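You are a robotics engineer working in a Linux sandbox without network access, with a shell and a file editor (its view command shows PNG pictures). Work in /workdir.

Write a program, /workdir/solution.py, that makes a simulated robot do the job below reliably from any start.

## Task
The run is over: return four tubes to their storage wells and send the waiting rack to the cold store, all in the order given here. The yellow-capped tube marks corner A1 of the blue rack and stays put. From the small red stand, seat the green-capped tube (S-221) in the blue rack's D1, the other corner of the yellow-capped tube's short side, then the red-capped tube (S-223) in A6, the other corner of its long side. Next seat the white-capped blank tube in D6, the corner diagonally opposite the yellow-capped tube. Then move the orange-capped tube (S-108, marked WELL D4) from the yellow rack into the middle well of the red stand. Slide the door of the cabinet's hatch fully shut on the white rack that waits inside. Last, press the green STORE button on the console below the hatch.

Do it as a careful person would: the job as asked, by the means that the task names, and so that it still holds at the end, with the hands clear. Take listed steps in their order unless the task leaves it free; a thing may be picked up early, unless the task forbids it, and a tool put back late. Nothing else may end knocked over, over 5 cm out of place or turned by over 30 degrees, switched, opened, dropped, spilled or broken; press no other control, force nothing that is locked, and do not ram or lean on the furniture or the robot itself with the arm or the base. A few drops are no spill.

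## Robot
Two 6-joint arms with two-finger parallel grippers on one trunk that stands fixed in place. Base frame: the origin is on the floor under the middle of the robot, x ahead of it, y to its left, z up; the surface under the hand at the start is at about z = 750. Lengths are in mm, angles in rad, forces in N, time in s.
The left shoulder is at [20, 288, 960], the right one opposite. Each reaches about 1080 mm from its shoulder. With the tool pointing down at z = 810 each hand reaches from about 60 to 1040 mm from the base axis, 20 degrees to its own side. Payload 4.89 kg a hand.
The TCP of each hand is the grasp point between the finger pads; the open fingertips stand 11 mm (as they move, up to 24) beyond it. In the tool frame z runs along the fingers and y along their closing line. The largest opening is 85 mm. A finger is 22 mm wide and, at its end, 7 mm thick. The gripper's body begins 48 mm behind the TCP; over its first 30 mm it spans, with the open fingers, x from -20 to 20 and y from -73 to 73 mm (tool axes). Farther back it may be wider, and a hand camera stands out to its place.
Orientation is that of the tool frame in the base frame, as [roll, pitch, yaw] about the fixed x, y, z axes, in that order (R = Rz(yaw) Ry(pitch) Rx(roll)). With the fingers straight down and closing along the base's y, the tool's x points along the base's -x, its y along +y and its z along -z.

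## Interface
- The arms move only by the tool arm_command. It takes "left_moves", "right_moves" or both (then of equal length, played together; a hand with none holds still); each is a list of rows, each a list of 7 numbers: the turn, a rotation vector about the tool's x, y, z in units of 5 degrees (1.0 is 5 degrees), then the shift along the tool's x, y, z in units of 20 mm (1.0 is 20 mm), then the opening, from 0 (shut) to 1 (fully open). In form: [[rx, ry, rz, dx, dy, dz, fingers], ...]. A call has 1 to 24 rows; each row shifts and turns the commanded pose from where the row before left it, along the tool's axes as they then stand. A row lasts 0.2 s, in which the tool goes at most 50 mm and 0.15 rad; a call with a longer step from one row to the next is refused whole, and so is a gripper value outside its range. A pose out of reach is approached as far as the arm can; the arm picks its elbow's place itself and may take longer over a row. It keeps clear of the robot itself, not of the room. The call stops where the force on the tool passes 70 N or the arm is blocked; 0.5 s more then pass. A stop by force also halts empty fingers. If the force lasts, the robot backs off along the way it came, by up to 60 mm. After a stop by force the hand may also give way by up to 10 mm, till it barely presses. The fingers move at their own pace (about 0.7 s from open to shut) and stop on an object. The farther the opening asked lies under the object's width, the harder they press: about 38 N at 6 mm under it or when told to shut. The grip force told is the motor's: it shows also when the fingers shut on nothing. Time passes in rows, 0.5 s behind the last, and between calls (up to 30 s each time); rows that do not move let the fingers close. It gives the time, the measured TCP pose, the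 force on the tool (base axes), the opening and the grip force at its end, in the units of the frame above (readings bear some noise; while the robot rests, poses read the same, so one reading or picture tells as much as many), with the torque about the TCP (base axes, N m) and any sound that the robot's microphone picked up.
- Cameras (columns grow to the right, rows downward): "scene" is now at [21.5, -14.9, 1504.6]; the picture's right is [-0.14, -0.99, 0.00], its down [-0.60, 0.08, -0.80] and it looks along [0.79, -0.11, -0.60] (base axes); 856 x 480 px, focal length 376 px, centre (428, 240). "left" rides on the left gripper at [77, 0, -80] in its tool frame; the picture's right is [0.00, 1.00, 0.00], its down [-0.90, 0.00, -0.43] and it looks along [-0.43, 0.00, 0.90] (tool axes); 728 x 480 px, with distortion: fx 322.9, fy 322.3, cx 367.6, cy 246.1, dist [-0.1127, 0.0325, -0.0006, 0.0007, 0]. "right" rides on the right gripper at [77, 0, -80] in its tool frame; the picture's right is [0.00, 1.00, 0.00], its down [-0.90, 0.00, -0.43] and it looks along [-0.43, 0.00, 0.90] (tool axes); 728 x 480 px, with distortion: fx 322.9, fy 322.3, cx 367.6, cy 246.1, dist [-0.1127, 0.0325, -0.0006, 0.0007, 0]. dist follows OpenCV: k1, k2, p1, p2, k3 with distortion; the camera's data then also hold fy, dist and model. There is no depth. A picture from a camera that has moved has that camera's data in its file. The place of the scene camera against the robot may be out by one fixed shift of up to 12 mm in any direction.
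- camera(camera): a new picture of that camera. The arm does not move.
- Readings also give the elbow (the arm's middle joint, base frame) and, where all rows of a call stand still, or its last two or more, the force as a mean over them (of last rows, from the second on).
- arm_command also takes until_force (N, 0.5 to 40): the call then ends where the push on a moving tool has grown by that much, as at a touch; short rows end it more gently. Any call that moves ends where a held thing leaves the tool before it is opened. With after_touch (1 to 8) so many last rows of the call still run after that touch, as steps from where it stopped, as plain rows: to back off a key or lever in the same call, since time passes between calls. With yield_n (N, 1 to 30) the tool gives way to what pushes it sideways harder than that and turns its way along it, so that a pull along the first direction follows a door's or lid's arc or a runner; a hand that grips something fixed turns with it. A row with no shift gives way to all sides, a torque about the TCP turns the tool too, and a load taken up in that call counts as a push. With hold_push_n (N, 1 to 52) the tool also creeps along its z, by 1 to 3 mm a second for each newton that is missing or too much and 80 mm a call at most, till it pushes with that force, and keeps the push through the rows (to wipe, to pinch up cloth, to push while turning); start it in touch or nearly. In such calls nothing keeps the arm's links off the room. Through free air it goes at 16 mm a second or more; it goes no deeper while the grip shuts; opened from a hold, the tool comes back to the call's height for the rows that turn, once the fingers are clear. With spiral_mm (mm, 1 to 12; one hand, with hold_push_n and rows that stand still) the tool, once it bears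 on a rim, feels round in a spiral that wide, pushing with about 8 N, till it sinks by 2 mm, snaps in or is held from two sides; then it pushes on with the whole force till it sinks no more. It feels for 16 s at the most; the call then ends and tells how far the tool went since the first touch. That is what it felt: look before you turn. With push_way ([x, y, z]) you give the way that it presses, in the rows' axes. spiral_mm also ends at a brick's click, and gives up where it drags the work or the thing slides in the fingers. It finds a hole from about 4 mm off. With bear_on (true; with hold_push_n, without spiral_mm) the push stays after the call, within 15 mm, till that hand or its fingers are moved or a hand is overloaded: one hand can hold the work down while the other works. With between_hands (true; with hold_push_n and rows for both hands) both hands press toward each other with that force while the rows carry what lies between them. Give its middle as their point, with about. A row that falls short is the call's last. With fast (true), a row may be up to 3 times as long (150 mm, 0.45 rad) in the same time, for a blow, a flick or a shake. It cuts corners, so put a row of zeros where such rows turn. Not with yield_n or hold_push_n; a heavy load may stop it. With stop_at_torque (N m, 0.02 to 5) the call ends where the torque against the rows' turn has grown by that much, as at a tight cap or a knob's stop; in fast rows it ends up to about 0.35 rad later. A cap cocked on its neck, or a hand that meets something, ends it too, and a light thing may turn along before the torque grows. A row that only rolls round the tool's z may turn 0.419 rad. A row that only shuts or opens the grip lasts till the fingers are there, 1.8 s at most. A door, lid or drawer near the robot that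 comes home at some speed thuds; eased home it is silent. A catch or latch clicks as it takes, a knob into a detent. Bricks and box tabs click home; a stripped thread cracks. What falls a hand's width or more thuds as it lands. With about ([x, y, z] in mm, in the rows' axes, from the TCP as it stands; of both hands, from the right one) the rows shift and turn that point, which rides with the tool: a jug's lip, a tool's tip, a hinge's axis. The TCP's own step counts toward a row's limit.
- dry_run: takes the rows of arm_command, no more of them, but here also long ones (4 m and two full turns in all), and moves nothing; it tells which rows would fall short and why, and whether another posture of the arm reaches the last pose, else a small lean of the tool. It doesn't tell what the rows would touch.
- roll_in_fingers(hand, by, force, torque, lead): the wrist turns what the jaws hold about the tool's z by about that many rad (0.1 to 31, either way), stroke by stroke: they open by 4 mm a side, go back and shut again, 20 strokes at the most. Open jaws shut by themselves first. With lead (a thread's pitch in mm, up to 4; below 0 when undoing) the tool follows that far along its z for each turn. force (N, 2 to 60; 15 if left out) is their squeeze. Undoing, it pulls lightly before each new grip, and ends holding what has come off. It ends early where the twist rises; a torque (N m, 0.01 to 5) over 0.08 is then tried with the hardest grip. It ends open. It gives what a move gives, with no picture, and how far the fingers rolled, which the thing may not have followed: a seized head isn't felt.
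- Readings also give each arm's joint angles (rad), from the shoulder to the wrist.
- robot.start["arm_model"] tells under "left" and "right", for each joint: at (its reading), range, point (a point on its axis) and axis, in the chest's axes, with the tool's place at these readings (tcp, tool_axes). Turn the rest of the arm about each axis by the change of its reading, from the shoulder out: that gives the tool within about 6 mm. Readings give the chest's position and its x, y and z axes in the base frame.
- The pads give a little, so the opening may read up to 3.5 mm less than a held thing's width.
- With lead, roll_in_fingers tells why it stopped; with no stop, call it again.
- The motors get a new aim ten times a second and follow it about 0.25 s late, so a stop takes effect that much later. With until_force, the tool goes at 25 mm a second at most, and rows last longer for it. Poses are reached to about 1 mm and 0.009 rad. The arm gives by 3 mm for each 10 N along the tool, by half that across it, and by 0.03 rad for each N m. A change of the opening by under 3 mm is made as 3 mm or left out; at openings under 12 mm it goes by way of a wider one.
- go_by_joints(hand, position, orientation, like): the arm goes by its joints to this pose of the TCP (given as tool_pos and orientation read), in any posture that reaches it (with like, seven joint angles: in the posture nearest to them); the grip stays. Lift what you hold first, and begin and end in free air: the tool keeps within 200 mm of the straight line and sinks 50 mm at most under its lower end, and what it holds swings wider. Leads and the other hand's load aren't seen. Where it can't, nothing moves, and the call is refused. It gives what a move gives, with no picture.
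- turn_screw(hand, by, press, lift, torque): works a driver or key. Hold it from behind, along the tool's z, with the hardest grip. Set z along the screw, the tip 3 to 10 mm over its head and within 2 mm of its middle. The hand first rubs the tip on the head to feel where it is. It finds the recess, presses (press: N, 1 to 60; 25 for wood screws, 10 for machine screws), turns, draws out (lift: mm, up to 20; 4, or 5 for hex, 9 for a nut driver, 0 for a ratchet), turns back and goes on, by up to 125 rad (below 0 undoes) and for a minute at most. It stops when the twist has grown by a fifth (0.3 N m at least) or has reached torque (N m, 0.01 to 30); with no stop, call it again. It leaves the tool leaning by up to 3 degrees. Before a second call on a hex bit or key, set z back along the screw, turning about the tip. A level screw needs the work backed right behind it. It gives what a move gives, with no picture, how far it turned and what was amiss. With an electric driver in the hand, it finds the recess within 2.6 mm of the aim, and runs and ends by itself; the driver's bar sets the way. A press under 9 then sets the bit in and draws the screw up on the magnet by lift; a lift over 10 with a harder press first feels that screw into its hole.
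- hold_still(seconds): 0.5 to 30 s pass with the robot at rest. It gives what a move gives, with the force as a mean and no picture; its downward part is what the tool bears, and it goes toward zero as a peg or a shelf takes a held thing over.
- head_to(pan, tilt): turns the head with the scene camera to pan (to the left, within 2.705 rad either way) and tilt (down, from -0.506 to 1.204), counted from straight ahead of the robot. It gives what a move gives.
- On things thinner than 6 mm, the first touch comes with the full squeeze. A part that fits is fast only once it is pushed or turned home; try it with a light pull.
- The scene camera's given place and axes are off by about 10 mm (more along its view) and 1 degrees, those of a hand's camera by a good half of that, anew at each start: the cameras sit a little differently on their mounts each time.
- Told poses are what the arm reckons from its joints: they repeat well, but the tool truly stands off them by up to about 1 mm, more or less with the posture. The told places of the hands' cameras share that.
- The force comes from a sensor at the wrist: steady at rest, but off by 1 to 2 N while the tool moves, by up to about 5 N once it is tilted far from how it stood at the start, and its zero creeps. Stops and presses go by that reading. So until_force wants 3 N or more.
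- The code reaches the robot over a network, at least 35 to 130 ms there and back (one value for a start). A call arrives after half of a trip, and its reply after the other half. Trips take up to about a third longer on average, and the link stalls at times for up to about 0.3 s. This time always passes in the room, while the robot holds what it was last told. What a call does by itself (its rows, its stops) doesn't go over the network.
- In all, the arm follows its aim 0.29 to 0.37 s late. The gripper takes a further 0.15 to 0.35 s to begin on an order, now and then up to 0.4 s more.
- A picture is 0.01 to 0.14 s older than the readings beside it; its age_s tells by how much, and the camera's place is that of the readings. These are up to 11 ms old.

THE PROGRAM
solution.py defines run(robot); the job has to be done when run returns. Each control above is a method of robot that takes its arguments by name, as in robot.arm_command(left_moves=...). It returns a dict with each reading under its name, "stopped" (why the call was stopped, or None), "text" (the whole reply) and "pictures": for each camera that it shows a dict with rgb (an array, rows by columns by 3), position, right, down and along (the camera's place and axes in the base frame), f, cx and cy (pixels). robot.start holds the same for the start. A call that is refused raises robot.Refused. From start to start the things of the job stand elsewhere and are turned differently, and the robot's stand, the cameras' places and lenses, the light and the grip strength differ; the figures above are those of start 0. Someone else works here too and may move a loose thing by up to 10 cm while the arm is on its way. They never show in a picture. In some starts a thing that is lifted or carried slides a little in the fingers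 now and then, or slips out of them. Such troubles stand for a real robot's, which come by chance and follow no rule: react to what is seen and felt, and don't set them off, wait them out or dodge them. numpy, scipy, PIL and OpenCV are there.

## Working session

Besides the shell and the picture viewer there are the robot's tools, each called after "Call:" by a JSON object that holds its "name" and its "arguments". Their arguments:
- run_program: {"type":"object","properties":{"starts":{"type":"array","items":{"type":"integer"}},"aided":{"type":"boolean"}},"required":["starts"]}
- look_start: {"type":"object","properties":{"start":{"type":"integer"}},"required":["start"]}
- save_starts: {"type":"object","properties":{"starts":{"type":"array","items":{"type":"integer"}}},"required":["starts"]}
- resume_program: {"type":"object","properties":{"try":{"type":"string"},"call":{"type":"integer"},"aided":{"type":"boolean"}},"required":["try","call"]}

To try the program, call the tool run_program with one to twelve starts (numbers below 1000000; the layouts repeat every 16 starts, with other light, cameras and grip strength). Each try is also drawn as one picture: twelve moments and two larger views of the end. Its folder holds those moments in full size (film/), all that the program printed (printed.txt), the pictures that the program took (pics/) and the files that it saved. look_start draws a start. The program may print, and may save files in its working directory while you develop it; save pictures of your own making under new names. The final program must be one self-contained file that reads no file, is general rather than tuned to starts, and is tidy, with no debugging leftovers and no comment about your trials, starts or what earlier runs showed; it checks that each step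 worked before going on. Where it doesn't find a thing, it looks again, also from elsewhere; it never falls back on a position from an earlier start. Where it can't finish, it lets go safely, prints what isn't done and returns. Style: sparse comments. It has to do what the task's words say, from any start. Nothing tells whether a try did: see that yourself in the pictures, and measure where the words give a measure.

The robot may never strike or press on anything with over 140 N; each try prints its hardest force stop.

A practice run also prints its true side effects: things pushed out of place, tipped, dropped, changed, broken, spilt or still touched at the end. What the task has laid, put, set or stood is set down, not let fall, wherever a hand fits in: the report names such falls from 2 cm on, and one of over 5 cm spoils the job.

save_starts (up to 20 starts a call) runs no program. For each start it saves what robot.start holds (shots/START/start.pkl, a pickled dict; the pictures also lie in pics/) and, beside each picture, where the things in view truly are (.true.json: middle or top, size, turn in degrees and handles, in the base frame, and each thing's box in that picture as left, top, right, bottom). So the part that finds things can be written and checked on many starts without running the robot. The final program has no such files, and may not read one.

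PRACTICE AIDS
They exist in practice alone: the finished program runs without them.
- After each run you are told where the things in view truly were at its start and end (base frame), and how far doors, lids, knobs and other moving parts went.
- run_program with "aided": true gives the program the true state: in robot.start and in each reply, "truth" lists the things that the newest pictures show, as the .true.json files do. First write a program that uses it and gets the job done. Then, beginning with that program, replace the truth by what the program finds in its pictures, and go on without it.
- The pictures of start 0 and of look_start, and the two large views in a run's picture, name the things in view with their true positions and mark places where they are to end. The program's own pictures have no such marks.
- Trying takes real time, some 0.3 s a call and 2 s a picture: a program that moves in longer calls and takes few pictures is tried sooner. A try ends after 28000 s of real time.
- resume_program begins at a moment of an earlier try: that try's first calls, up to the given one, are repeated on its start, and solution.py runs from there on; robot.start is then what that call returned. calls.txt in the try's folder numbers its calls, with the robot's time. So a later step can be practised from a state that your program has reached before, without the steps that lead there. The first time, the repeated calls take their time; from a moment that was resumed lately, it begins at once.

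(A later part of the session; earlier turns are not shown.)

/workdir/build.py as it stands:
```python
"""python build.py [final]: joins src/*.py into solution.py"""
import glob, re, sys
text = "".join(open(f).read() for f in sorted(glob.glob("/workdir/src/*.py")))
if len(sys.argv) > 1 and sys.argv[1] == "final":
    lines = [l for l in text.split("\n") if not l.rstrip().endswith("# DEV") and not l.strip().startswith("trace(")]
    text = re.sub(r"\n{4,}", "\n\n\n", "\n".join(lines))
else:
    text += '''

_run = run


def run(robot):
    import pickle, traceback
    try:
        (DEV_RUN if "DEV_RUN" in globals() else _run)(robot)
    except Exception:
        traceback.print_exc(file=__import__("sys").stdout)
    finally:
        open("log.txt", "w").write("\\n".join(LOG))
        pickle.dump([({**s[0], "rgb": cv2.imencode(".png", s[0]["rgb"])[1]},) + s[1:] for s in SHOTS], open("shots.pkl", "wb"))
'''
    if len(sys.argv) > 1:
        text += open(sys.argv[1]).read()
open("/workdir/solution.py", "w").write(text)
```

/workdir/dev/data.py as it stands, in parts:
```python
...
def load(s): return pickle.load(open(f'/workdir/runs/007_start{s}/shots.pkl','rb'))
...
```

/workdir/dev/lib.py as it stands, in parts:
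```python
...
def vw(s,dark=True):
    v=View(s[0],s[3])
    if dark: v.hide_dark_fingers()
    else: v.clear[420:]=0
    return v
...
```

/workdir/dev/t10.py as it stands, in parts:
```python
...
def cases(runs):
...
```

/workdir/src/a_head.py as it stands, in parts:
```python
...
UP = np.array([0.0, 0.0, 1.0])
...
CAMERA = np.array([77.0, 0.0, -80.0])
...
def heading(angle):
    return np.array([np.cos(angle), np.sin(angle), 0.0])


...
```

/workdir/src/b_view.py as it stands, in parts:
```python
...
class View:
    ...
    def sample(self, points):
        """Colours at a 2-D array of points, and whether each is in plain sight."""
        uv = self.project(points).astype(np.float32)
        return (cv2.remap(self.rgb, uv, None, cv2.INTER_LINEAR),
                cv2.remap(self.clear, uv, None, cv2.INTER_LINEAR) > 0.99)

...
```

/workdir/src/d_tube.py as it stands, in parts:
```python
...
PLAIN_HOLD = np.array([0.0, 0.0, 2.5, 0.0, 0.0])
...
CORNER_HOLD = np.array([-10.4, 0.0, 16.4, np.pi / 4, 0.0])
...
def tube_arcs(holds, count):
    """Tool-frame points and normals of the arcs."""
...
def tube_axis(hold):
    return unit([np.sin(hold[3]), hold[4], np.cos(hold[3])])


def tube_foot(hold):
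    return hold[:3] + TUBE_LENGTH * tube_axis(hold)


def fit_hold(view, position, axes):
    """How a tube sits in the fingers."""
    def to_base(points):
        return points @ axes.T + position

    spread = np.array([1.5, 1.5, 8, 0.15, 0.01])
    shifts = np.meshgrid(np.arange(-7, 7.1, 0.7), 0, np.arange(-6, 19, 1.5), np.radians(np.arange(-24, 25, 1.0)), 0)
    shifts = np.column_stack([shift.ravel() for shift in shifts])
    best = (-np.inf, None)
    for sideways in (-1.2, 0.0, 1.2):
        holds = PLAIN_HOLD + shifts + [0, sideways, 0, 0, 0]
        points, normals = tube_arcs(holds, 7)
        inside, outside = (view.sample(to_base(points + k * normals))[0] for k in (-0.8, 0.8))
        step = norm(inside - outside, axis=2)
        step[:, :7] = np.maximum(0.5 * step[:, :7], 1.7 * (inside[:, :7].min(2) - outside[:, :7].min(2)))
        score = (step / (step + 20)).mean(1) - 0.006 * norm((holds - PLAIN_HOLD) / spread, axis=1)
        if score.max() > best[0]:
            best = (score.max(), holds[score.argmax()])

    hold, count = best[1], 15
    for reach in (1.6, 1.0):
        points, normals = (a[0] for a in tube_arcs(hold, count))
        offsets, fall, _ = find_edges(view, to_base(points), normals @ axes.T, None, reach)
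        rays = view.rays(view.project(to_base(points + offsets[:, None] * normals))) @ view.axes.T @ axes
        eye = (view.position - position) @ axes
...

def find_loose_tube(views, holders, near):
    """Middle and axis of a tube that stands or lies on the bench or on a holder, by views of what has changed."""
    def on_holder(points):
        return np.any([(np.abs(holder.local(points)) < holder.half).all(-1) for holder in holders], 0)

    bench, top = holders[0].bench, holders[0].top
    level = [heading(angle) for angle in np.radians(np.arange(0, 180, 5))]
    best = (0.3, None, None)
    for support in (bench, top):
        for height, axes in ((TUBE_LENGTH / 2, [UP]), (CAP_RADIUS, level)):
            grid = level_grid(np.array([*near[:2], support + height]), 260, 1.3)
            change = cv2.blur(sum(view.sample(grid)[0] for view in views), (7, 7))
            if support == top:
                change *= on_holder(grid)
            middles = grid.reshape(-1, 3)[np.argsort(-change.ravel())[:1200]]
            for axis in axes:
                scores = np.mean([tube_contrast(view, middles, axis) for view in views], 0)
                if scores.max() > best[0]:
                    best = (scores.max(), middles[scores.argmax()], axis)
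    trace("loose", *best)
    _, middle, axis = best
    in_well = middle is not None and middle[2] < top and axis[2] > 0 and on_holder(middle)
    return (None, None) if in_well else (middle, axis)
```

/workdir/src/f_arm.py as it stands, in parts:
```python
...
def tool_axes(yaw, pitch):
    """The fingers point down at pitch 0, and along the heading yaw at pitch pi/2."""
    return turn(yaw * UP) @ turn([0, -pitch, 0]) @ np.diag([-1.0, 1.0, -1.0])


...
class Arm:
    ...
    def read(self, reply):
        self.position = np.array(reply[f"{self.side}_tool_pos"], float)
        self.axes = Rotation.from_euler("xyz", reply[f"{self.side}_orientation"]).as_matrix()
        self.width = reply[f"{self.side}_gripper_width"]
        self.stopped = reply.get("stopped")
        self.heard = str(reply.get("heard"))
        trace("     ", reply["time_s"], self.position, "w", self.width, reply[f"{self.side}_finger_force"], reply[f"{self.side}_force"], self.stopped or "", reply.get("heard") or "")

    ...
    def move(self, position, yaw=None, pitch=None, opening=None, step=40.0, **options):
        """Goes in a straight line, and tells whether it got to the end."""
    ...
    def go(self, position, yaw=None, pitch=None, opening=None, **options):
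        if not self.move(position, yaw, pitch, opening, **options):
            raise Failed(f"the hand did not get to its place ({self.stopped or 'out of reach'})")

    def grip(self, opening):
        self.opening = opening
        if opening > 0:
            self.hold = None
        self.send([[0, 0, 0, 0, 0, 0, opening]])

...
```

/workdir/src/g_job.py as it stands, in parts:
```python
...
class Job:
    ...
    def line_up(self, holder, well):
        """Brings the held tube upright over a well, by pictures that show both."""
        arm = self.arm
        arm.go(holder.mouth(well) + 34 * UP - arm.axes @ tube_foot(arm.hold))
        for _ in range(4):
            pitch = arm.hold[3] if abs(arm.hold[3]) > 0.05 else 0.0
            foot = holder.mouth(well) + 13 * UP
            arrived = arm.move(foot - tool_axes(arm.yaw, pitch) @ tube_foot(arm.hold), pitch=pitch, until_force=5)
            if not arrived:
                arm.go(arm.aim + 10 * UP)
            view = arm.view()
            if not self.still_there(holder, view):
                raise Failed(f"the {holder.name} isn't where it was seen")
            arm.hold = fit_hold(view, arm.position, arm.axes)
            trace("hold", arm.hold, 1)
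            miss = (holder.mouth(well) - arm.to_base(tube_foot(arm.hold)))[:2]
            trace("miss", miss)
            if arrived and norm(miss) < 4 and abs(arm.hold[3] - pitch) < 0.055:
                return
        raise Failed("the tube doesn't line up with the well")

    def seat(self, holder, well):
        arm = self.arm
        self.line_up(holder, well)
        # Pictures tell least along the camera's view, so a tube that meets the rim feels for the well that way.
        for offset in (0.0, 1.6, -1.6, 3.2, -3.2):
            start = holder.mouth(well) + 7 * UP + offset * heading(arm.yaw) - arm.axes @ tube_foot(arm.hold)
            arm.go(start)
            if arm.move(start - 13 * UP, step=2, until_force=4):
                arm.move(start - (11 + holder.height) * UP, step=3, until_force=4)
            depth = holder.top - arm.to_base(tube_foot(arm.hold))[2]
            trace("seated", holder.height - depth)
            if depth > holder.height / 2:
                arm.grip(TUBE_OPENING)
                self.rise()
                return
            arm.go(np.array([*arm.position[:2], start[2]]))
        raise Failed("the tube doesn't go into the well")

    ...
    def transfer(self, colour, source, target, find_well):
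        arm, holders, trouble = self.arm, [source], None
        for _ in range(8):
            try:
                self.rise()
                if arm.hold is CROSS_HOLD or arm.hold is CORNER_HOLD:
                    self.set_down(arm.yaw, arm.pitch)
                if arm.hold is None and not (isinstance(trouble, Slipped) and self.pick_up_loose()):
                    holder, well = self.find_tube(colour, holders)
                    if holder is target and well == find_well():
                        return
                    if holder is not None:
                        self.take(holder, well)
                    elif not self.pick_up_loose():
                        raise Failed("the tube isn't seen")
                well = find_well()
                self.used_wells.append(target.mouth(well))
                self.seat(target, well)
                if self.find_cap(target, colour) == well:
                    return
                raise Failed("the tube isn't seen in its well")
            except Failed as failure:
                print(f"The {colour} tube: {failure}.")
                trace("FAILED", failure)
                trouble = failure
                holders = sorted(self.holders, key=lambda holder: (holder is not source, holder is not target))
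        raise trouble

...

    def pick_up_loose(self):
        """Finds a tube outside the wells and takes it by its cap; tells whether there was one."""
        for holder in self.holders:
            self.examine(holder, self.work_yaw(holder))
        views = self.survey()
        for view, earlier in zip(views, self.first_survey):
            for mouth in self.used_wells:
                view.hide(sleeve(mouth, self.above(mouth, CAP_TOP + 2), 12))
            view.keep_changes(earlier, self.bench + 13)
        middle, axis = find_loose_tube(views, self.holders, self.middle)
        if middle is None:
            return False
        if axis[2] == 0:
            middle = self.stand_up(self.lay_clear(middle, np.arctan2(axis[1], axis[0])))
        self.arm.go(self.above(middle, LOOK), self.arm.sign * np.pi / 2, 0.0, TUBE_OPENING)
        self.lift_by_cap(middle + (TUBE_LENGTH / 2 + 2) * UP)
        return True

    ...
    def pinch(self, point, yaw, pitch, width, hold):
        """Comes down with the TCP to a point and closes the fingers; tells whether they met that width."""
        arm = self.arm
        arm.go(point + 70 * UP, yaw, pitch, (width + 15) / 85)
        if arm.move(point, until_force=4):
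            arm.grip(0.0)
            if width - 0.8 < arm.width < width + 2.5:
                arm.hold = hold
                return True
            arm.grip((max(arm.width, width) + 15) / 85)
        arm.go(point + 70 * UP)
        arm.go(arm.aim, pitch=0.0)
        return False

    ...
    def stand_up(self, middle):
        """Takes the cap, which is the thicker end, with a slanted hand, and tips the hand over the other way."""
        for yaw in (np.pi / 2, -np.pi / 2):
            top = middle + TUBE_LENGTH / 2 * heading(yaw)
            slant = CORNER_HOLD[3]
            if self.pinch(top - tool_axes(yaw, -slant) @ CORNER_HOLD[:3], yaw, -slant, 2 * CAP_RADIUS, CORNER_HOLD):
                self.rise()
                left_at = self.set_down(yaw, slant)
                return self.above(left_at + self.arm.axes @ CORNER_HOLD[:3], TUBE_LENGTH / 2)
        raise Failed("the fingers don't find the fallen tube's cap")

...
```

View /workdir/v/a.png

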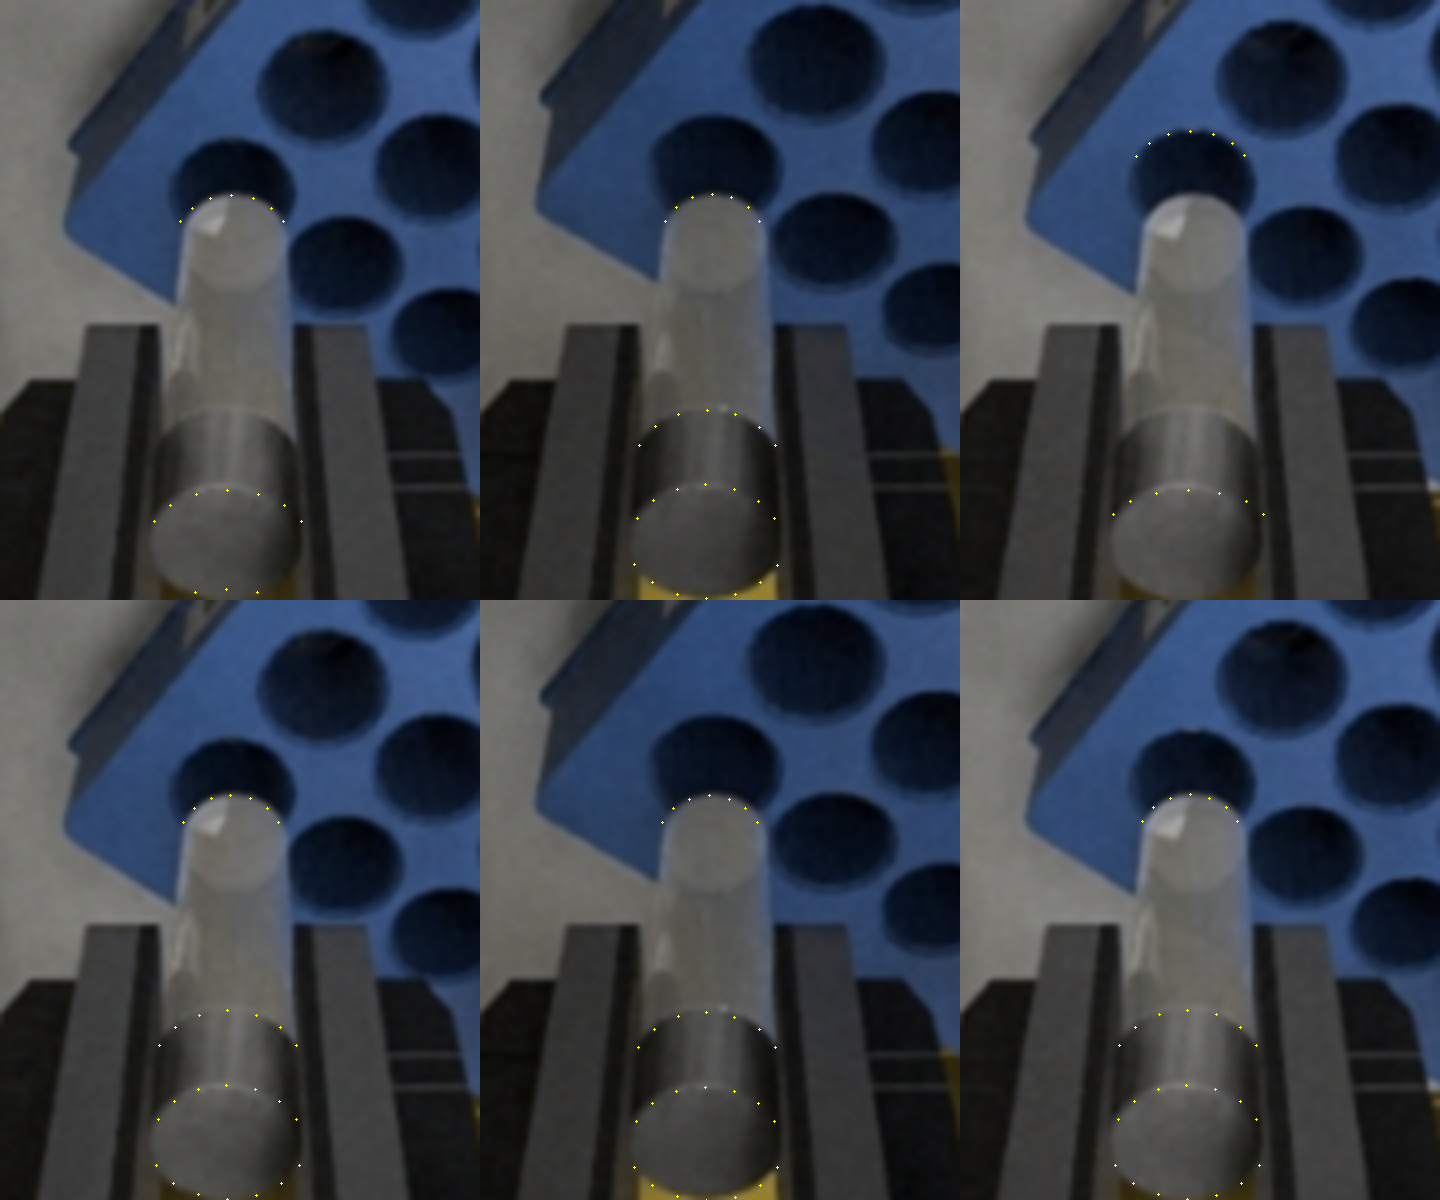

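```bash
cd /workdir && cat dev/t10.py; echo ------; cat dev/t11.py; ls runs
```

```text
import sys,re; sys.path.insert(0,'/workdir/dev')
from lib import *
def cases(runs):
    out=[]
    for r in runs:
        S=shots(r); L=open(f'/workdir/runs/{r}/log.txt').read().split('\n'); true=None
        for i,l in enumerate(L):
            if l.startswith('COLOUR') or l.startswith('====='): col=l.split()[1]; true=PLAIN_HOLD
            if l.startswith('CROOKED'):
                p,u,f=map(float,l.split()[1:])
                # cap top relative to TCP, in the pitched tool frame
                rel=-(u+2.5)*UP-(f-12*p)*heading(0)
                true=np.r_[rel@tool_axes(0,p),p,0]
            if l.startswith('hold'):
                k=int([m for m in L[i-3:i] if 'pic' in m][-1].split()[1])
                bad=any('FAILED' in m and 'where it was' in m for m in L[i:i+3])
                out.append((r,col,S[k],true,np.array(eval(l[5:l.index(']')+1])),bad))
    return out
def show(s,hold,true=None):
    v=vw(s); pts=tube_arcs(hold,9)[0][0]@s[2].T+s[1]
    return zoom(v,pts,(300,190,440,420),2)
if __name__=='__main__':
    C=cases(['015_start5','015_start7'])
    sel=[c for c in C if c[1]=='white' and '5' in c[0][-1]][:4]+[c for c in C if c[1]=='green' and c[0][-1]=='7'][:6]
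    for c in sel: print(c[0],c[1],c[3],c[4],c[5])
    grid([show(c[2],c[4]) for c in sel],5)
------
import sys,re,os,time; sys.path.insert(0,'/workdir/dev')
from t10 import *
import lib
runs=[os.path.basename(d) for d in sorted(glob.glob('/workdir/runs/015_*')+glob.glob('/workdir/runs/016_*')*('16' in sys.argv)+glob.glob('/workdir/runs/011_*')+glob.glob('/workdir/runs/010_*'))]
f='/tmp/cases%d.pkl'%len(runs)
if not os.path.exists(f): pickle.dump(cases(runs),open(f,'wb'))
C=pickle.load(open(f,'rb'))
if len(sys.argv)>1 and sys.argv[1]!='-': exec(open(sys.argv[1]).read())
E=[];bad=[];t0=time.time()
for c in C:
    r,col,s,true,old,off=c
    v=vw(s); h,q=fit_hold(v,s[1],s[2]),1
    d=tube_foot(h)-tube_foot(true); a=tube_axis(true)
    e=[d@np.array([a[2],0,-a[0]]),d[1],d@a,h[3]-true[3]]
    E.append(e+[r[:3]!='010' and r[:3]!='011',off])
    if abs(e[0])>2.2 or abs(e[2])>4 or abs(e[3])>0.05 or q<0.7: print(r,col,'off' if off else '',true[[0,2,3]],h,np.array(e),'%.2f'%q); bad.append(show(s,h))
E=np.array(E,float); print(len(E),(time.time()-t0)/len(E))
for k in (0,1):
    m=(E[:,4]==k)&(E[:,5]==0); print('crooked' if k else 'plain',m.sum(),'mean',E[m,:4].mean(0),'sd',E[m,:4].std(0),'max',np.abs(E[m,:4]).max(0))
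if bad: grid(bad[:15],5)
003_start0
004_start0
005_start0
006_start0
007_start1
007_start13
007_start2
007_start3
007_start4
007_start5
007_start7
007_start9
008_start20
008_start23
009_start101
009_start102
009_start20
009_start23
010_start208
010_start3345
010_start4234
010_start50146
010_start612
010_start777
010_start88813
010_start91003
011_start123456
011_start271830
011_start314159
011_start40007
011_start5555
011_start65544
011_start700012
011_start999991
012_start1
012_start2
012_start3
012_start4
012_start7
012_start9
013_start1
013_start13
013_start2
013_start5
013_start7
013_start9
014_start1
014_start13
014_start2
014_start7
015_start3
015_start5
015_start7
015_start9
016_start13
016_start5
016_start7
016_start9
017_start12
017_start3
017_start7
017_start9
```

```bash
cd /workdir && cat > dev/t13.py <<'E'
import sys,re,os,time; sys.path.insert(0,'/workdir/dev')
from t10 import *
f='/tmp/cases_all.pkl'
if not os.path.exists(f):
    runs=[os.path.basename(d) for d in sorted(sum([glob.glob(f'/workdir/runs/{k}_*') for k in ('009','010','011','015','016')],[]))]
    C=[c for c in cases(runs) if not c[5]]
    C+=[(c[0],c[1],c[2],np.array([0.6,-0.2,4.1,0,0]),c[4],False) for c in cases(['017_start9']) if c[1]=='white'][:8]
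    pickle.dump(C,open(f,'wb'))
C=pickle.load(open(f,'rb'))
spread = np.array([1.5, 1.5, 8, 0.15, 0.01])
shifts = np.meshgrid(np.arange(-7, 7.1, 0.7), [-1.2,0,1.2], np.arange(-6, 19, 1.5), np.radians(np.arange(-24, 25, 1.0)), 0)
holds = PLAIN_HOLD+np.column_stack([shift.ravel() for shift in shifts])
points, normals = tube_arcs(holds, 7)
feet=holds[:,:3]+49*np.column_stack([np.sin(holds[:,3]),0*holds[:,3],np.cos(holds[:,3])])
def samp(v,s,p):
    P=p@s[2].T+s[1]; return np.vstack([v.sample(P[i:i+30000])[0] for i in range(0,len(P),30000)])
def scores(v,s):
    out={}
    ins,ous=(samp(v,s,points+k*normals) for k in (-0.8,0.8))
    step=norm(ins-ous,axis=2); raw=step.copy()
    step[:, :7] = np.maximum(0.5 * step[:, :7], 1.7 * (ins[:, :7].min(2) - ous[:, :7].min(2)))
    pr=norm((holds - PLAIN_HOLD) / spread, axis=1)
    out['old']=(step/(step+20)).mean(1)-0.006*pr
    a=(step/(step+20)).reshape(len(step),4,7).mean(2)
    out['geo']=np.exp(np.log(a).mean(1))-0.006*pr
    ok=holds[:,2]>-1
    out['old,z']=np.where(ok,out['old'],-1)
    out['geo,z']=np.where(ok,out['geo'],-1)
    out['geo,z,p']=np.where(ok,out['geo']-0.01*pr,-1)
    a=(step/(step+10)).reshape(len(step),4,7).mean(2)
    out['geo10,z,p']=np.where(ok,np.exp(np.log(a).mean(1))-0.016*pr,-1)
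    return out
def one(c):
    r,col,s,true,old,off=c
    v=vw(s); near=(np.abs(holds[:,3]-true[3])<0.07)&(np.abs(holds[:,2]-true[2])<5)&(np.abs(feet[:,0]-tube_foot(true)[0])<4)
    far=(np.abs(holds[:,3]-true[3])>0.1)|(np.abs(feet[:,0]-tube_foot(true)[0])>5.5)
    return {k:sc[near].max()-sc[far].max() for k,sc in scores(v,s).items()}
if __name__=='__main__':
    from multiprocessing import Pool
    with Pool(6) as p: R=p.map(one,C)
    crooked=np.array([c[0][:3] in('015','016') for c in C]); white=np.array([c[1]=='white' for c in C]); last=np.array([c[0][:3]=='017' for c in C])
    for k in R[0]:
        m=np.array([r[k] for r in R]); print(k)
        for name,sel in (('plain white',~crooked&white&~last),('plain other',~crooked&~white),('crook white',crooked&white),('crook other',crooked&~white),('017',last)):
            print('   ',name,sel.sum(),np.round(np.sort(m[sel])[:6]*100,1),'med',round(np.median(m[sel])*100,1))
E
nproc; time python dev/t13.py
```

```text
2
old
    plain white 20 [0.3 0.7 1.7 3.  4.1 5.1] med 6.4
    plain other 60 [2.1 2.9 3.2 3.9 4.2 4.3] med 6.5
    crook white 22 [-1.9 -0.2  2.4  2.5  3.9  3.9] med 5.5
    crook other 44 [0.3 0.9 1.1 1.7 2.3 2.8] med 5.1
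    017 8 [-3.  -2.4 -1.5 -0.8  1.7  2.6] med 0.5
geo
    plain white 20 [-0.2  0.3  1.6  2.6  4.4  4.6] med 6.2
    plain other 60 [2.2 2.2 2.9 3.3 3.6 3.7] med 6.3
    crook white 22 [-2.4  0.6  1.4  2.4  3.3  3.5] med 5.7
    crook other 44 [0.1 0.3 0.6 1.8 2.8 3. ] med 4.7
    017 8 [-4.  -4.  -2.2 -1.1  2.1  3.5] med 0.5
old,z
    plain white 20 [1.2 3.2 4.7 5.1 5.4 5.5] med 7.0
    plain other 60 [2.1 2.9 3.2 3.9 4.2 4.3] med 6.7
    crook white 22 [-0.7 -0.2  2.4  2.5  3.9  3.9] med 5.7
    crook other 44 [1.7 2.4 3.3 3.4 3.6 3.8] med 5.8
    017 8 [-0.9  0.1  0.5  1.9  3.5  5.7] med 2.7
geo,z
    plain white 20 [1.6 2.  4.2 4.6 5.  5.5] med 7.2
    plain other 60 [2.2 2.2 2.9 3.3 3.6 3.7] med 6.6
    crook white 22 [-1.1  0.6  1.4  2.4  3.3  3.5] med 6.0
    crook other 44 [1.8 2.2 3.2 3.2 3.3 3.3] med 5.6
    017 8 [-1.9 -0.3 -0.   1.2  3.9  5.9] med 2.5
geo,z,p
    plain white 20 [3.7 5.4 5.5 5.8 5.9 6.2] med 8.3
    plain other 60 [3.1 3.6 4.3 4.9 5.  5.2] med 7.9
    crook white 22 [-0.6 -0.1  2.2  2.4  2.8  3.2] med 7.3
    crook other 44 [1.7 1.8 3.  3.2 3.3 3.5] med 6.2
    017 8 [1.1 2.3 3.5 5.4 7.3 8.3] med 6.3
geo10,z,p
    plain white 20 [2.8 3.6 4.4 4.4 5.2 5.6] med 7.2
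    plain other 60 [2.6 2.7 3.  3.8 3.8 3.9] med 6.3
    crook white 22 [0.1 0.9 1.5 2.  2.2 3.6] med 6.2
    crook other 44 [1.4 2.3 2.5 2.6 2.7 2.8] med 4.6
    017 8 [2.2 3.4 4.  5.8 7.  7.9] med 6.4
real	0m54.896s
user	1m27.697s
sys	0m8.273s
```

```bash
cd /workdir && cat > dev/t14.py <<'E'
import sys; sys.path.insert(0,'/workdir/dev')
import t13
from t13 import *
def scores(v,s):
    out={}
    ins,ous=(samp(v,s,points+k*normals) for k in (-0.8,0.8))
    step=norm(ins-ous,axis=2)
    step[:, :7] = np.maximum(0.5 * step[:, :7], 1.7 * (ins[:, :7].min(2) - ous[:, :7].min(2)))
    pr=norm((holds - PLAIN_HOLD) / spread, axis=1)
    ok=holds[:,2]>-1
    plain=(np.abs(holds-PLAIN_HOLD)<[1.5,2,3.1,0.04,1]).all(1)
    for sat in (10,):
      base=(step/(step+sat)).mean(1)
      for k in (0.008,0.014):
        for bonus in (0,0.04,0.07):
            out[f'{sat} {k} {bonus}']=np.where(ok,base-k*pr+bonus*plain,-1)
    return out
t13.scores=scores
if __name__=='__main__':
    from multiprocessing import Pool
    with Pool(2) as p: R=p.map(one,C)
    crooked=np.array([c[0][:3] in('015','016') for c in C]); white=np.array([c[1]=='white' for c in C]); last=np.array([c[0][:3]=='017' for c in C])
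    for k in R[0]:
        m=np.array([r[k] for r in R]); print(k)
        for name,sel in (('plain white',~crooked&white&~last),('plain other',~crooked&~white),('crook white',crooked&white),('crook other',crooked&~white),('017',last)):
            print('   ',name,sel.sum(),np.round(np.sort(m[sel])[:6]*100,1),'med',round(np.median(m[sel])*100,1))
E
time python dev/t14.py
```

```text
10 0.008 0
    plain white 20 [2.3 2.7 3.3 4.1 4.5 5. ] med 6.3
    plain other 60 [2.7 2.7 2.8 3.  3.1 3.7] med 5.5
    crook white 22 [0.  1.2 1.7 2.  2.4 2.8] med 5.7
    crook other 44 [1.8 2.6 2.8 3.  3.  3.1] med 4.6
    017 8 [0.1 1.3 1.3 2.9 4.1 6.1] med 3.5
10 0.008 0.04
    plain white 20 [6.3 6.7 7.3 8.1 8.3 8.5] med 10.3
    plain other 60 [6.7 6.7 6.8 7.  7.1 7.7] med 9.5
    crook white 22 [0.  1.2 1.7 2.  2.4 2.8] med 5.3
    crook other 44 [-1.  -0.8  1.5  1.8  2.1  2.6] med 4.6
    017 8 [ 4.1  5.3  5.3  6.9  8.1 10.1] med 7.5
10 0.008 0.07
    plain white 20 [ 9.3  9.7 10.3 11.1 11.3 11.5] med 13.3
    plain other 60 [ 9.7  9.7  9.8 10.  10.1 10.7] med 12.5
    crook white 22 [0.  1.2 1.6 1.7 2.  2.4] med 5.3
    crook other 44 [-4.  -3.8 -1.5 -0.9 -0.4  1. ] med 4.3
    017 8 [ 7.1  8.3  8.3  9.9 11.1 13.1] med 10.5
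10 0.014 0
    plain white 20 [3.3 3.8 4.5 4.6 5.1 5.3] med 7.0
    plain other 60 [2.8 2.9 3.2 3.8 3.9 4. ] med 6.1
    crook white 22 [-0.4  1.4  1.6  2.3  2.4  3.3] med 6.0
    crook other 44 [2.  2.5 2.8 2.9 3.  3. ] med 4.7
    017 8 [2.  2.9 3.4 5.5 6.1 7.2] med 5.8
10 0.014 0.04
    plain white 20 [7.3 7.8 8.3 8.5 9.1 9.3] med 11.0
    plain other 60 [6.8 6.9 7.2 7.8 7.9 8. ] med 10.1
    crook white 22 [-0.4  1.4  1.6  2.3  2.4  3.3] med 5.8
    crook other 44 [-1.1 -0.9  1.   1.8  2.   2.3] med 4.7
    017 8 [ 6.   6.9  7.4  9.5 10.1 11.2] med 9.8
10 0.014 0.07
    plain white 20 [10.3 10.8 11.3 11.5 12.1 12.3] med 14.0
    plain other 60 [ 9.8  9.9 10.2 10.8 10.9 11. ] med 13.1
    crook white 22 [-0.4  0.8  1.4  1.8  2.3  2.4] med 5.8
    crook other 44 [-4.1 -3.9 -2.  -1.2 -0.7  0.2] med 4.4
    017 8 [ 9.   9.9 10.4 12.5 13.1 14.2] med 12.8
real	0m36.316s
user	1m0.486s
sys	0m9.570s
```

```bash
cd /workdir && python - <<'E'
def sub(p,a,b):
    s=open(p).read(); assert s.count(a)==1,(p,a); open(p,'w').write(s.replace(a,b))
g='src/g_job.py'; d='src/d_tube.py'
sub(g,'''        # Pictures tell least along the camera's view, so a tube that meets the rim feels for the well that way.
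        for offset in (0.0, 1.6, -1.6, 3.2, -3.2):
            start = holder.mouth(well) + 7 * UP + offset * heading(arm.yaw) - arm.axes @ tube_foot(arm.hold)
            arm.go(start)
            if arm.move(start - 13 * UP, step=2, until_force=4):
                arm.move(start - (11 + holder.height) * UP, step=3, until_force=4)
''','''        for offset in (0.0, 0.0, 1.6, -1.6, 3.2, -3.2):
            mouth = holder.mouth(well) + offset * heading(arm.yaw) - arm.axes @ tube_foot(arm.hold)
            arm.go(mouth + 13 * UP)
            if arm.move(mouth - 6 * UP, step=2, until_force=4):
                arm.move(mouth - (holder.height + 4) * UP, step=3, until_force=4)
''')
sub(g,'''            arm.go(np.array([*arm.position[:2], start[2]]))
''','''            # Pictures tell least along the line of sight; the touch on the rim corrects that.
            sight = tube_foot(arm.hold) - CAMERA
            arm.hold = arm.hold + np.r_[depth * sight / (arm.axes @ sight)[2], 0, 0]
            arm.go(arm.aim + 10 * UP)
''')
sub(g,'''        if arm.move(point, until_force=4):
            arm.grip(0.0)
''','''        if not arm.move(point, until_force=4):
            arm.go(arm.aim + 1.5 * UP)
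        if arm.position[2] < point[2] + 5:
            arm.grip(0.0)
''')
sub(g,'''left_at + self.arm.axes @ CORNER_HOLD[:3], TUBE''','''left_at + tool_axes(yaw, slant) @ CORNER_HOLD[:3], TUBE''')
sub(g,'''    def pick_up_loose(self):
''','''    def pick_up_loose(self, wells_checked=False):
''')
sub(g,'''find_loose_tube(views, self.holders, self.middle)''','''find_loose_tube(views, self.holders, self.middle, wells_checked)''')
sub(g,'''elif not self.pick_up_loose():''','''elif not self.pick_up_loose(wells_checked=True):''')
sub(d,'''def find_loose_tube(views, holders, near):''','''def find_loose_tube(views, holders, near, wells_checked):''')
sub(d,'''            if support == top:
                change *= on_holder(grid)
''','''            if support == top or wells_checked:
                change *= on_holder(grid) == (support == top)
''')
sub(d,'''np.arange(-6, 19, 1.5)''','''np.arange(-3, 19, 1.5)''')
sub(d,'''        score = (step / (step + 20)).mean(1) - 0.006 * norm((holds - PLAIN_HOLD) / spread, axis=1)
''','''        score = (step / (step + 10)).mean(1) - 0.012 * norm((holds - PLAIN_HOLD) / spread, axis=1)
        score += 0.04 * (np.abs(holds - PLAIN_HOLD) < [1.5, 2, 3.1, 0.04, 1]).all(1)
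''')
E
cat > dev/t15.py <<'E'
import sys; sys.path.insert(0,'/workdir/dev')
from t10 import *
C=pickle.load(open('/tmp/cases_all.pkl','rb'))
def one(c):
    r,col,s,true,old,off=c
    h=fit_hold(vw(s),s[1],s[2]); d=tube_foot(h)-tube_foot(true); a=tube_axis(true)
    return [d@np.array([a[2],0,-a[0]]),d[1],d@a,h[3]-true[3]]
if __name__=='__main__':
    from multiprocessing import Pool
    with Pool(2) as p: E=np.array(p.map(one,C))
    cr=np.array([c[0][:3] in('015','016') for c in C])
    for m in (~cr,cr): print(m.sum(),'mean',E[m].mean(0),'sd',E[m].std(0),'max',np.abs(E[m]).max(0))
    for c,e in zip(C,E):
        if abs(e[0])>2.5 or abs(e[3])>0.06: print(c[0],c[1],c[3],e)
E
python dev/t15.py
```

```text
88 mean [ 0.26  0.01 -0.07  0.  ] sd [0.38 0.57 0.61 0.01] max [1.13 1.59 2.06 0.02]
66 mean [ 0.02  0.03  0.02 -0.  ] sd [1.51 0.5  2.09 0.03] max [6.71 1.35 7.02 0.11]
015_start3 orange [1.31 0.   4.04 0.11 0.  ] [-6.71  0.61  1.26 -0.11]
015_start3 orange [1.31 0.   4.04 0.11 0.  ] [-6.64  0.73  1.37 -0.11]
015_start7 white [2.16 0.   7.81 0.04 0.  ] [ 3.6  -0.15 -7.02  0.11]
```

```bash
cd /workdir && python - <<'E'
def sub(p,a,b):
    s=open(p).read(); assert s.count(a)==1,(p,a); open(p,'w').write(s.replace(a,b))
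g='src/g_job.py'; d='src/d_tube.py'
sub(d,'''def fit_hold(view, position, axes):
    """How a tube sits in the fingers."""''','''def fit_hold(view, position, axes, just_taken):
    """How a tube sits in the fingers; for one that was just taken, the plain hold is favoured."""''')
sub(d,'''score += 0.04 * (np.abs''','''score += 0.04 * just_taken * (np.abs''')
sub(g,'''fit_hold(view, arm.position, arm.axes)''','''fit_hold(view, arm.position, arm.axes, arm.hold is PLAIN_HOLD)''')
E
sed -i 's/fit_hold(vw(s),s\[1\],s\[2\])/fit_hold(vw(s),s[1],s[2],False)/' dev/t15.py; python dev/t15.py; python build.py dev/d2.py
```

```text
88 mean [ 0.26  0.01 -0.07  0.  ] sd [0.38 0.57 0.61 0.01] max [1.13 1.59 2.06 0.02]
66 mean [ 0.22  0.01 -0.01  0.  ] sd [0.95 0.49 2.08 0.02] max [3.6  1.35 7.02 0.11]
015_start7 white [2.16 0.   7.81 0.04 0.  ] [ 3.6  -0.15 -7.02  0.11]
```

Call:
{"name": "run_program", "arguments": {"starts": [7,3,9,12], "aided": true}}

```text
start 7: the program ran to its end; ended at 435 s after 251 calls; force stops 0; side effects: none; picture: runs/018_start7/film.png
truly, at the start (base frame, mm): blue rack well d-one top [603.0, -264.0, 753.0], turned -176.0 degrees; sample tube middle [470.0, -138.0, 775.0], turned -90.0 degrees; blue rack well a-six top [517.0, -324.0, 753.0], turned -176.0 degrees; blue rack well d-six top [513.0, -271.0, 753.0], turned -176.0 degrees; small tube stand centre well top [470.0, -110.0, 753.0], turned -90.0 degrees; hatch sliding door middle [1067.0, -321.0, 1283.0], slid to 142.0 (shut 0.0, open 232.0); store button middle [818.0, 35.0, 799.0], slid to -0.0 (shut 0.0, open 3.0); expired sample tube middle [607.0, -318.0, 775.0], turned -164.0 degrees; clear guard door middle [650.0, 311.0, 1416.0], turned to 0.0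 degrees (shut 0.0, open 60.0)
truly, at the end (base frame, mm): sample tube middle [603.0, -264.0, 775.0], turned -22.0 degrees; blue rack well d-one top [603.0, -264.0, 753.0], turned -176.0 degrees; sample tube middle [517.0, -325.0, 775.0], turned -92.0 degrees; blue rack well a-six top [517.0, -324.0, 753.0], turned -176.0 degrees; blue rack well d-six top [513.0, -271.0, 753.0], turned -176.0 degrees; sample tube middle [470.0, -110.0, 775.0], turned -91.0 degrees; small tube stand centre well top [470.0, -110.0, 753.0], turned -90.0 degrees; hatch sliding door middle [1067.0, -321.0, 1283.0], slid to 142.0 (shut 0.0, open 232.0); store button middle [818.0, 35.0, 799.0], slid to -0.0 (shut 0.0, open 3.0); expired sample tube middle [607.0, -318.0, 775.0], turned -164.0 degrees; tube cap middle [470.0, -110.0, 797.0], turned -91.0 degrees; small tube stand middle [470.0, -110.0, 762.0], turned -90.0 degrees; tube cap middle [513.0, -271.0, 797.0], turned -178.0 degrees; tube rack middle [610.0, -170.0, 763.0], turned -90.0 degrees; tube cap middle [603.0, -264.0, 797.0], turned -22.0 degrees; tube cap middle [517.0, -325.0, 797.0], turned -92.0 degrees
truly, parts that move: hatch sliding door slides from 0 (shut) to 232 (open) mm: 142 at the start, 142 to 142 on the way, 142 at the end; store button slides from 0 (shut) to 3 (open) mm: -0 at the start, -0 to -0 on the way, -0 at the end; clear guard door turns from 0 (shut) to 60 (open) degrees: 0 at the start, 0 to 0 on the way, 0 at the end; warmer temperature dial turns from 0 (shut) to 180 (open) degrees: 0 at the start, 0 to 0 on the way, 0 at the end; warmer start button slides from 0 (shut) to 3 (open) mm: -0 at the start, -0 to -0 on the way, -0 at the end; vortexer mode dial turns from 0 (shut) to 90 (open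) degrees: 0 at the start, 0 to 0 on the way, 0 at the end; tube drawer slides from 0 (shut) to 360 (open) mm: 0 at the start, 0 to 0 on the way, 0 at the end
The green tube: the tube slipped out of the fingers.
The red tube: the tube slipped out of the fingers.
The white tube: the tube slipped out of the fingers.
The orange tube: the tube slipped out of the fingers.
All steps are done.

start 3: the program ran to its end; ended at 355 s after 226 calls; force stops 0; side effects: none; picture: runs/018_start3/film.png
truly, at the start (base frame, mm): sample tube middle [470.0, 218.0, 775.0], turned -90.0 degrees; blue rack well d-one top [588.0, -8.0, 753.0], turned 166.0 degrees; blue rack well a-six top [488.0, -38.0, 753.0], turned 166.0 degrees; blue rack well d-six top [501.0, 14.0, 753.0], turned 166.0 degrees; small tube stand centre well top [470.0, 190.0, 753.0], turned -90.0 degrees; hatch sliding door middle [1067.0, -21.0, 1283.0], slid to 142.0 (shut 0.0, open 232.0); store button middle [818.0, 335.0, 799.0], slid to -0.0 (shut 0.0, open 3.0); expired sample tube middle [575.0, -60.0, 775.0], turned 178.0 degrees; clear guard door middle [651.0, 611.0, 1416.0], turned to 0.0 degrees (shut 0.0, open 60.0)
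truly, at the end (base frame, mm): sample tube middle [589.0, -8.0, 775.0], turned -90.0 degrees; blue rack well d-one top [588.0, -8.0, 753.0], turned 166.0 degrees; sample tube middle [488.0, -38.0, 775.0], turned -89.0 degrees; blue rack well a-six top [488.0, -38.0, 753.0], turned 166.0 degrees; blank tube middle [501.0, 15.0, 775.0], turned 26.0 degrees; blue rack well d-six top [501.0, 14.0, 753.0], turned 166.0 degrees; sample tube middle [470.0, 191.0, 775.0], turned -89.0 degrees; small tube stand centre well top [470.0, 190.0, 753.0], turned -90.0 degrees; hatch sliding door middle [1067.0, -21.0, 1283.0], slid to 142.0 (shut 0.0, open 232.0); store button middle [818.0, 335.0, 799.0], slid to -0.0 (shut 0.0, open 3.0); expired sample tube middle [575.0, -60.0, 775.0], turned 178.0 degrees; tube cap middle [470.0, 191.0, 797.0], turned -89.0 degrees; small tube stand middle [470.0, 190.0, 762.0], turned -90.0 degrees; vortexer mode dial middle [632.0, 342.0, 817.0], turned to 0.0 degrees (shut 0.0, open 90.0); tube rack middle [610.0, 130.0, 763.0], turned -90.0 degrees; tube cap middle [501.0, 15.0, 797.0], turned 26.0 degrees
truly, parts that move: hatch sliding door slides from 0 (shut) to 232 (open) mm: 142 at the start, 142 to 142 on the way, 142 at the end; store button slides from 0 (shut) to 3 (open) mm: -0 at the start, -0 to -0 on the way, -0 at the end; clear guard door turns from 0 (shut) to 60 (open) degrees: 0 at the start, 0 to 0 on the way, 0 at the end; warmer temperature dial turns from 0 (shut) to 180 (open) degrees: 0 at the start, 0 to 0 on the way, 0 at the end; warmer start button slides from 0 (shut) to 3 (open) mm: -0 at the start, -0 to -0 on the way, -0 at the end; vortexer mode dial turns from 0 (shut) to 90 (open) degrees: 0 at the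 start, 0 to 0 on the way, 0 at the end; vortexer cup slides from 0 (shut) to 3 (open) mm: -0 at the start, -0 to -0 on the way, -0 at the end; tube drawer slides from 0 (shut) to 360 (open) mm: 0 at the start, 0 to 0 on the way, 0 at the end
The green tube: the tube slipped out of the fingers.
The red tube: the tube slipped out of the fingers.
The white tube: the tube slipped out of the fingers.
The orange tube: the tube slipped out of the fingers.
All steps are done.

start 9: the program ran to its end; ended at 605 s after 342 calls; force stops 0; side effects: none; picture: runs/018_start9/film.png
truly, at the start (base frame, mm): sample tube middle [470.0, 218.0, 775.0], turned -90.0 degrees; blue rack well d-one top [558.0, -79.0, 753.0], turned 53.0 degrees; blue rack well a-six top [570.0, 25.0, 753.0], turned 53.0 degrees; blank tube middle [470.0, 190.0, 775.0], turned -90.0 degrees; blue rack well d-six top [613.0, -8.0, 753.0], turned 53.0 degrees; small tube stand centre well top [470.0, 190.0, 753.0], turned -90.0 degrees; hatch sliding door middle [1067.0, -21.0, 1283.0], slid to 142.0 (shut 0.0, open 232.0); store button middle [818.0, 335.0, 799.0], slid to -0.0 (shut 0.0, open 3.0); expired sample tube middle [515.0, -46.0, 775.0], turned 65.0 degrees; clear guard door middle [651.0, 611.0, 1416.0], turned to 0.0 degrees (shut 0.0, open 60.0)
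truly, at the end (base frame, mm): blue rack well d-one top [558.0, -79.0, 753.0], turned 53.0 degrees; sample tube middle [570.0, 25.0, 775.0], turned -89.0 degrees; blue rack well a-six top [570.0, 25.0, 753.0], turned 53.0 degrees; blank tube middle [613.0, -7.0, 775.0], turned -128.0 degrees; blue rack well d-six top [613.0, -8.0, 753.0], turned 53.0 degrees; sample tube middle [470.0, 190.0, 775.0], turned 2.0 degrees; small tube stand centre well top [470.0, 190.0, 753.0], turned -90.0 degrees; hatch sliding door middle [1067.0, -21.0, 1283.0], slid to 142.0 (shut 0.0, open 232.0); store button middle [818.0, 335.0, 799.0], slid to -0.0 (shut 0.0, open 3.0); expired sample tube middle [515.0, -46.0, 775.0], turned 65.0 degrees; tube cap middle [470.0, 190.0, 797.0], turned 2.0 degrees; small tube stand middle [470.0, 190.0, 762.0], turned -90.0 degrees; vortexer mode dial middle [632.0, 342.0, 817.0], turned to 0.0 degrees (shut 0.0, open 90.0); tube rack middle [610.0, 130.0, 763.0], turned -90.0 degrees; tube cap middle [570.0, 25.0, 797.0], turned -89.0 degrees; vortexer cup middle [705.0, 325.0, 824.0], slid to -0.0 (shut 0.0, open 3.0)
truly, parts that move: hatch sliding door slides from 0 (shut) to 232 (open) mm: 142 at the start, 142 to 142 on the way, 142 at the end; store button slides from 0 (shut) to 3 (open) mm: -0 at the start, -0 to -0 on the way, -0 at the end; clear guard door turns from 0 (shut) to 60 (open) degrees: 0 at the start, 0 to 0 on the way, 0 at the end; warmer temperature dial turns from 0 (shut) to 180 (open) degrees: 0 at the start, 0 to 0 on the way, 0 at the end; warmer start button slides from 0 (shut) to 3 (open) mm: -0 at the start, -0 to -0 on the way, -0 at the end; scan button slides from 0 (shut) to 3 (open) mm: -0 at the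 start, -0 to -0 on the way, -0 at the end; vortexer mode dial turns from 0 (shut) to 90 (open) degrees: 0 at the start, 0 to 0 on the way, 0 at the end; vortexer cup slides from 0 (shut) to 3 (open) mm: -0 at the start, -0 to -0 on the way, -0 at the end
The green tube: the tube slipped out of the fingers.
The red tube: the tube slipped out of the fingers.
The white tube: the tube slipped out of the fingers.
The orange tube: the tube slipped out of the fingers.
The orange tube: the fingers did not close on a cap.
All steps are done.

start 12: the program ran to its end; ended at 583 s after 326 calls; force stops 0; side effects: none; picture: runs/018_start12/film.png
truly, at the start (base frame, mm): sample tube middle [470.0, 218.0, 775.0], turned -90.0 degrees; blue rack well d-one top [565.0, -73.0, 753.0], turned 86.0 degrees; sample tube middle [470.0, 162.0, 775.0], turned -90.0 degrees; blue rack well a-six top [517.0, 20.0, 753.0], turned 86.0 degrees; blank tube middle [470.0, 190.0, 775.0], turned -90.0 degrees; blue rack well d-six top [571.0, 17.0, 753.0], turned 86.0 degrees; sample tube middle [583.0, 175.0, 775.0], turned -90.0 degrees; small tube stand centre well top [470.0, 190.0, 753.0], turned -90.0 degrees; hatch sliding door middle [1067.0, -21.0, 1283.0], slid to 142.0 (shut 0.0, open 232.0); store button middle [818.0, 335.0, 799.0], slid to -0.0 (shut 0.0, open 3.0); expired sample tube middle [511.0, -69.0, 775.0], turned 98.0 degrees; clear guard door middle [651.0, 611.0, 1416.0], turned to 0.0 degrees (shut 0.0, open 60.0)
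truly, at the end (base frame, mm): sample tube middle [565.0, -73.0, 775.0], turned 26.0 degrees; blue rack well d-one top [565.0, -73.0, 753.0], turned 86.0 degrees; sample tube middle [517.0, 21.0, 775.0], turned -91.0 degrees; blue rack well a-six top [517.0, 20.0, 753.0], turned 86.0 degrees; blank tube middle [571.0, 17.0, 775.0], turned 88.0 degrees; blue rack well d-six top [571.0, 17.0, 753.0], turned 86.0 degrees; sample tube middle [470.0, 190.0, 775.0], turned -102.0 degrees; small tube stand centre well top [470.0, 190.0, 753.0], turned -90.0 degrees; hatch sliding door middle [1067.0, -21.0, 1283.0], slid to 142.0 (shut 0.0, open 232.0); store button middle [818.0, 335.0, 799.0], slid to -0.0 (shut 0.0, open 3.0); expired sample tube middle [511.0, -69.0, 775.0], turned 98.0 degrees; tube cap middle [470.0, 190.0, 797.0], turned -102.0 degrees; small tube stand middle [470.0, 190.0, 762.0], turned -90.0 degrees; vortexer mode dial middle [632.0, 342.0, 817.0], turned to 0.0 degrees (shut 0.0, open 90.0); tube rack middle [610.0, 130.0, 763.0], turned -90.0 degrees; tube cap middle [517.0, 21.0, 797.0], turned -91.0 degrees
truly, parts that move: hatch sliding door slides from 0 (shut) to 232 (open) mm: 142 at the start, 142 to 142 on the way, 142 at the end; store button slides from 0 (shut) to 3 (open) mm: -0 at the start, -0 to -0 on the way, -0 at the end; clear guard door turns from 0 (shut) to 60 (open) degrees: 0 at the start, 0 to 0 on the way, 0 at the end; warmer temperature dial turns from 0 (shut) to 180 (open) degrees: 0 at the start, 0 to 0 on the way, 0 at the end; vortexer mode dial turns from 0 (shut) to 90 (open) degrees: 0 at the start, 0 to 0 on the way, 0 at the end; vortexer cup slides from 0 (shut) to 3 (open) mm: -0 at the start, -0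 to -0 on the way, -0 at the end; tube drawer slides from 0 (shut) to 360 (open) mm: 0 at the start, 0 to 0 on the way, 0 at the end
The green tube: the tube slipped out of the fingers.
The red tube: the tube slipped out of the fingers.
The white tube: the tube slipped out of the fingers.
The orange tube: the tube slipped out of the fingers.
All steps are done.
```

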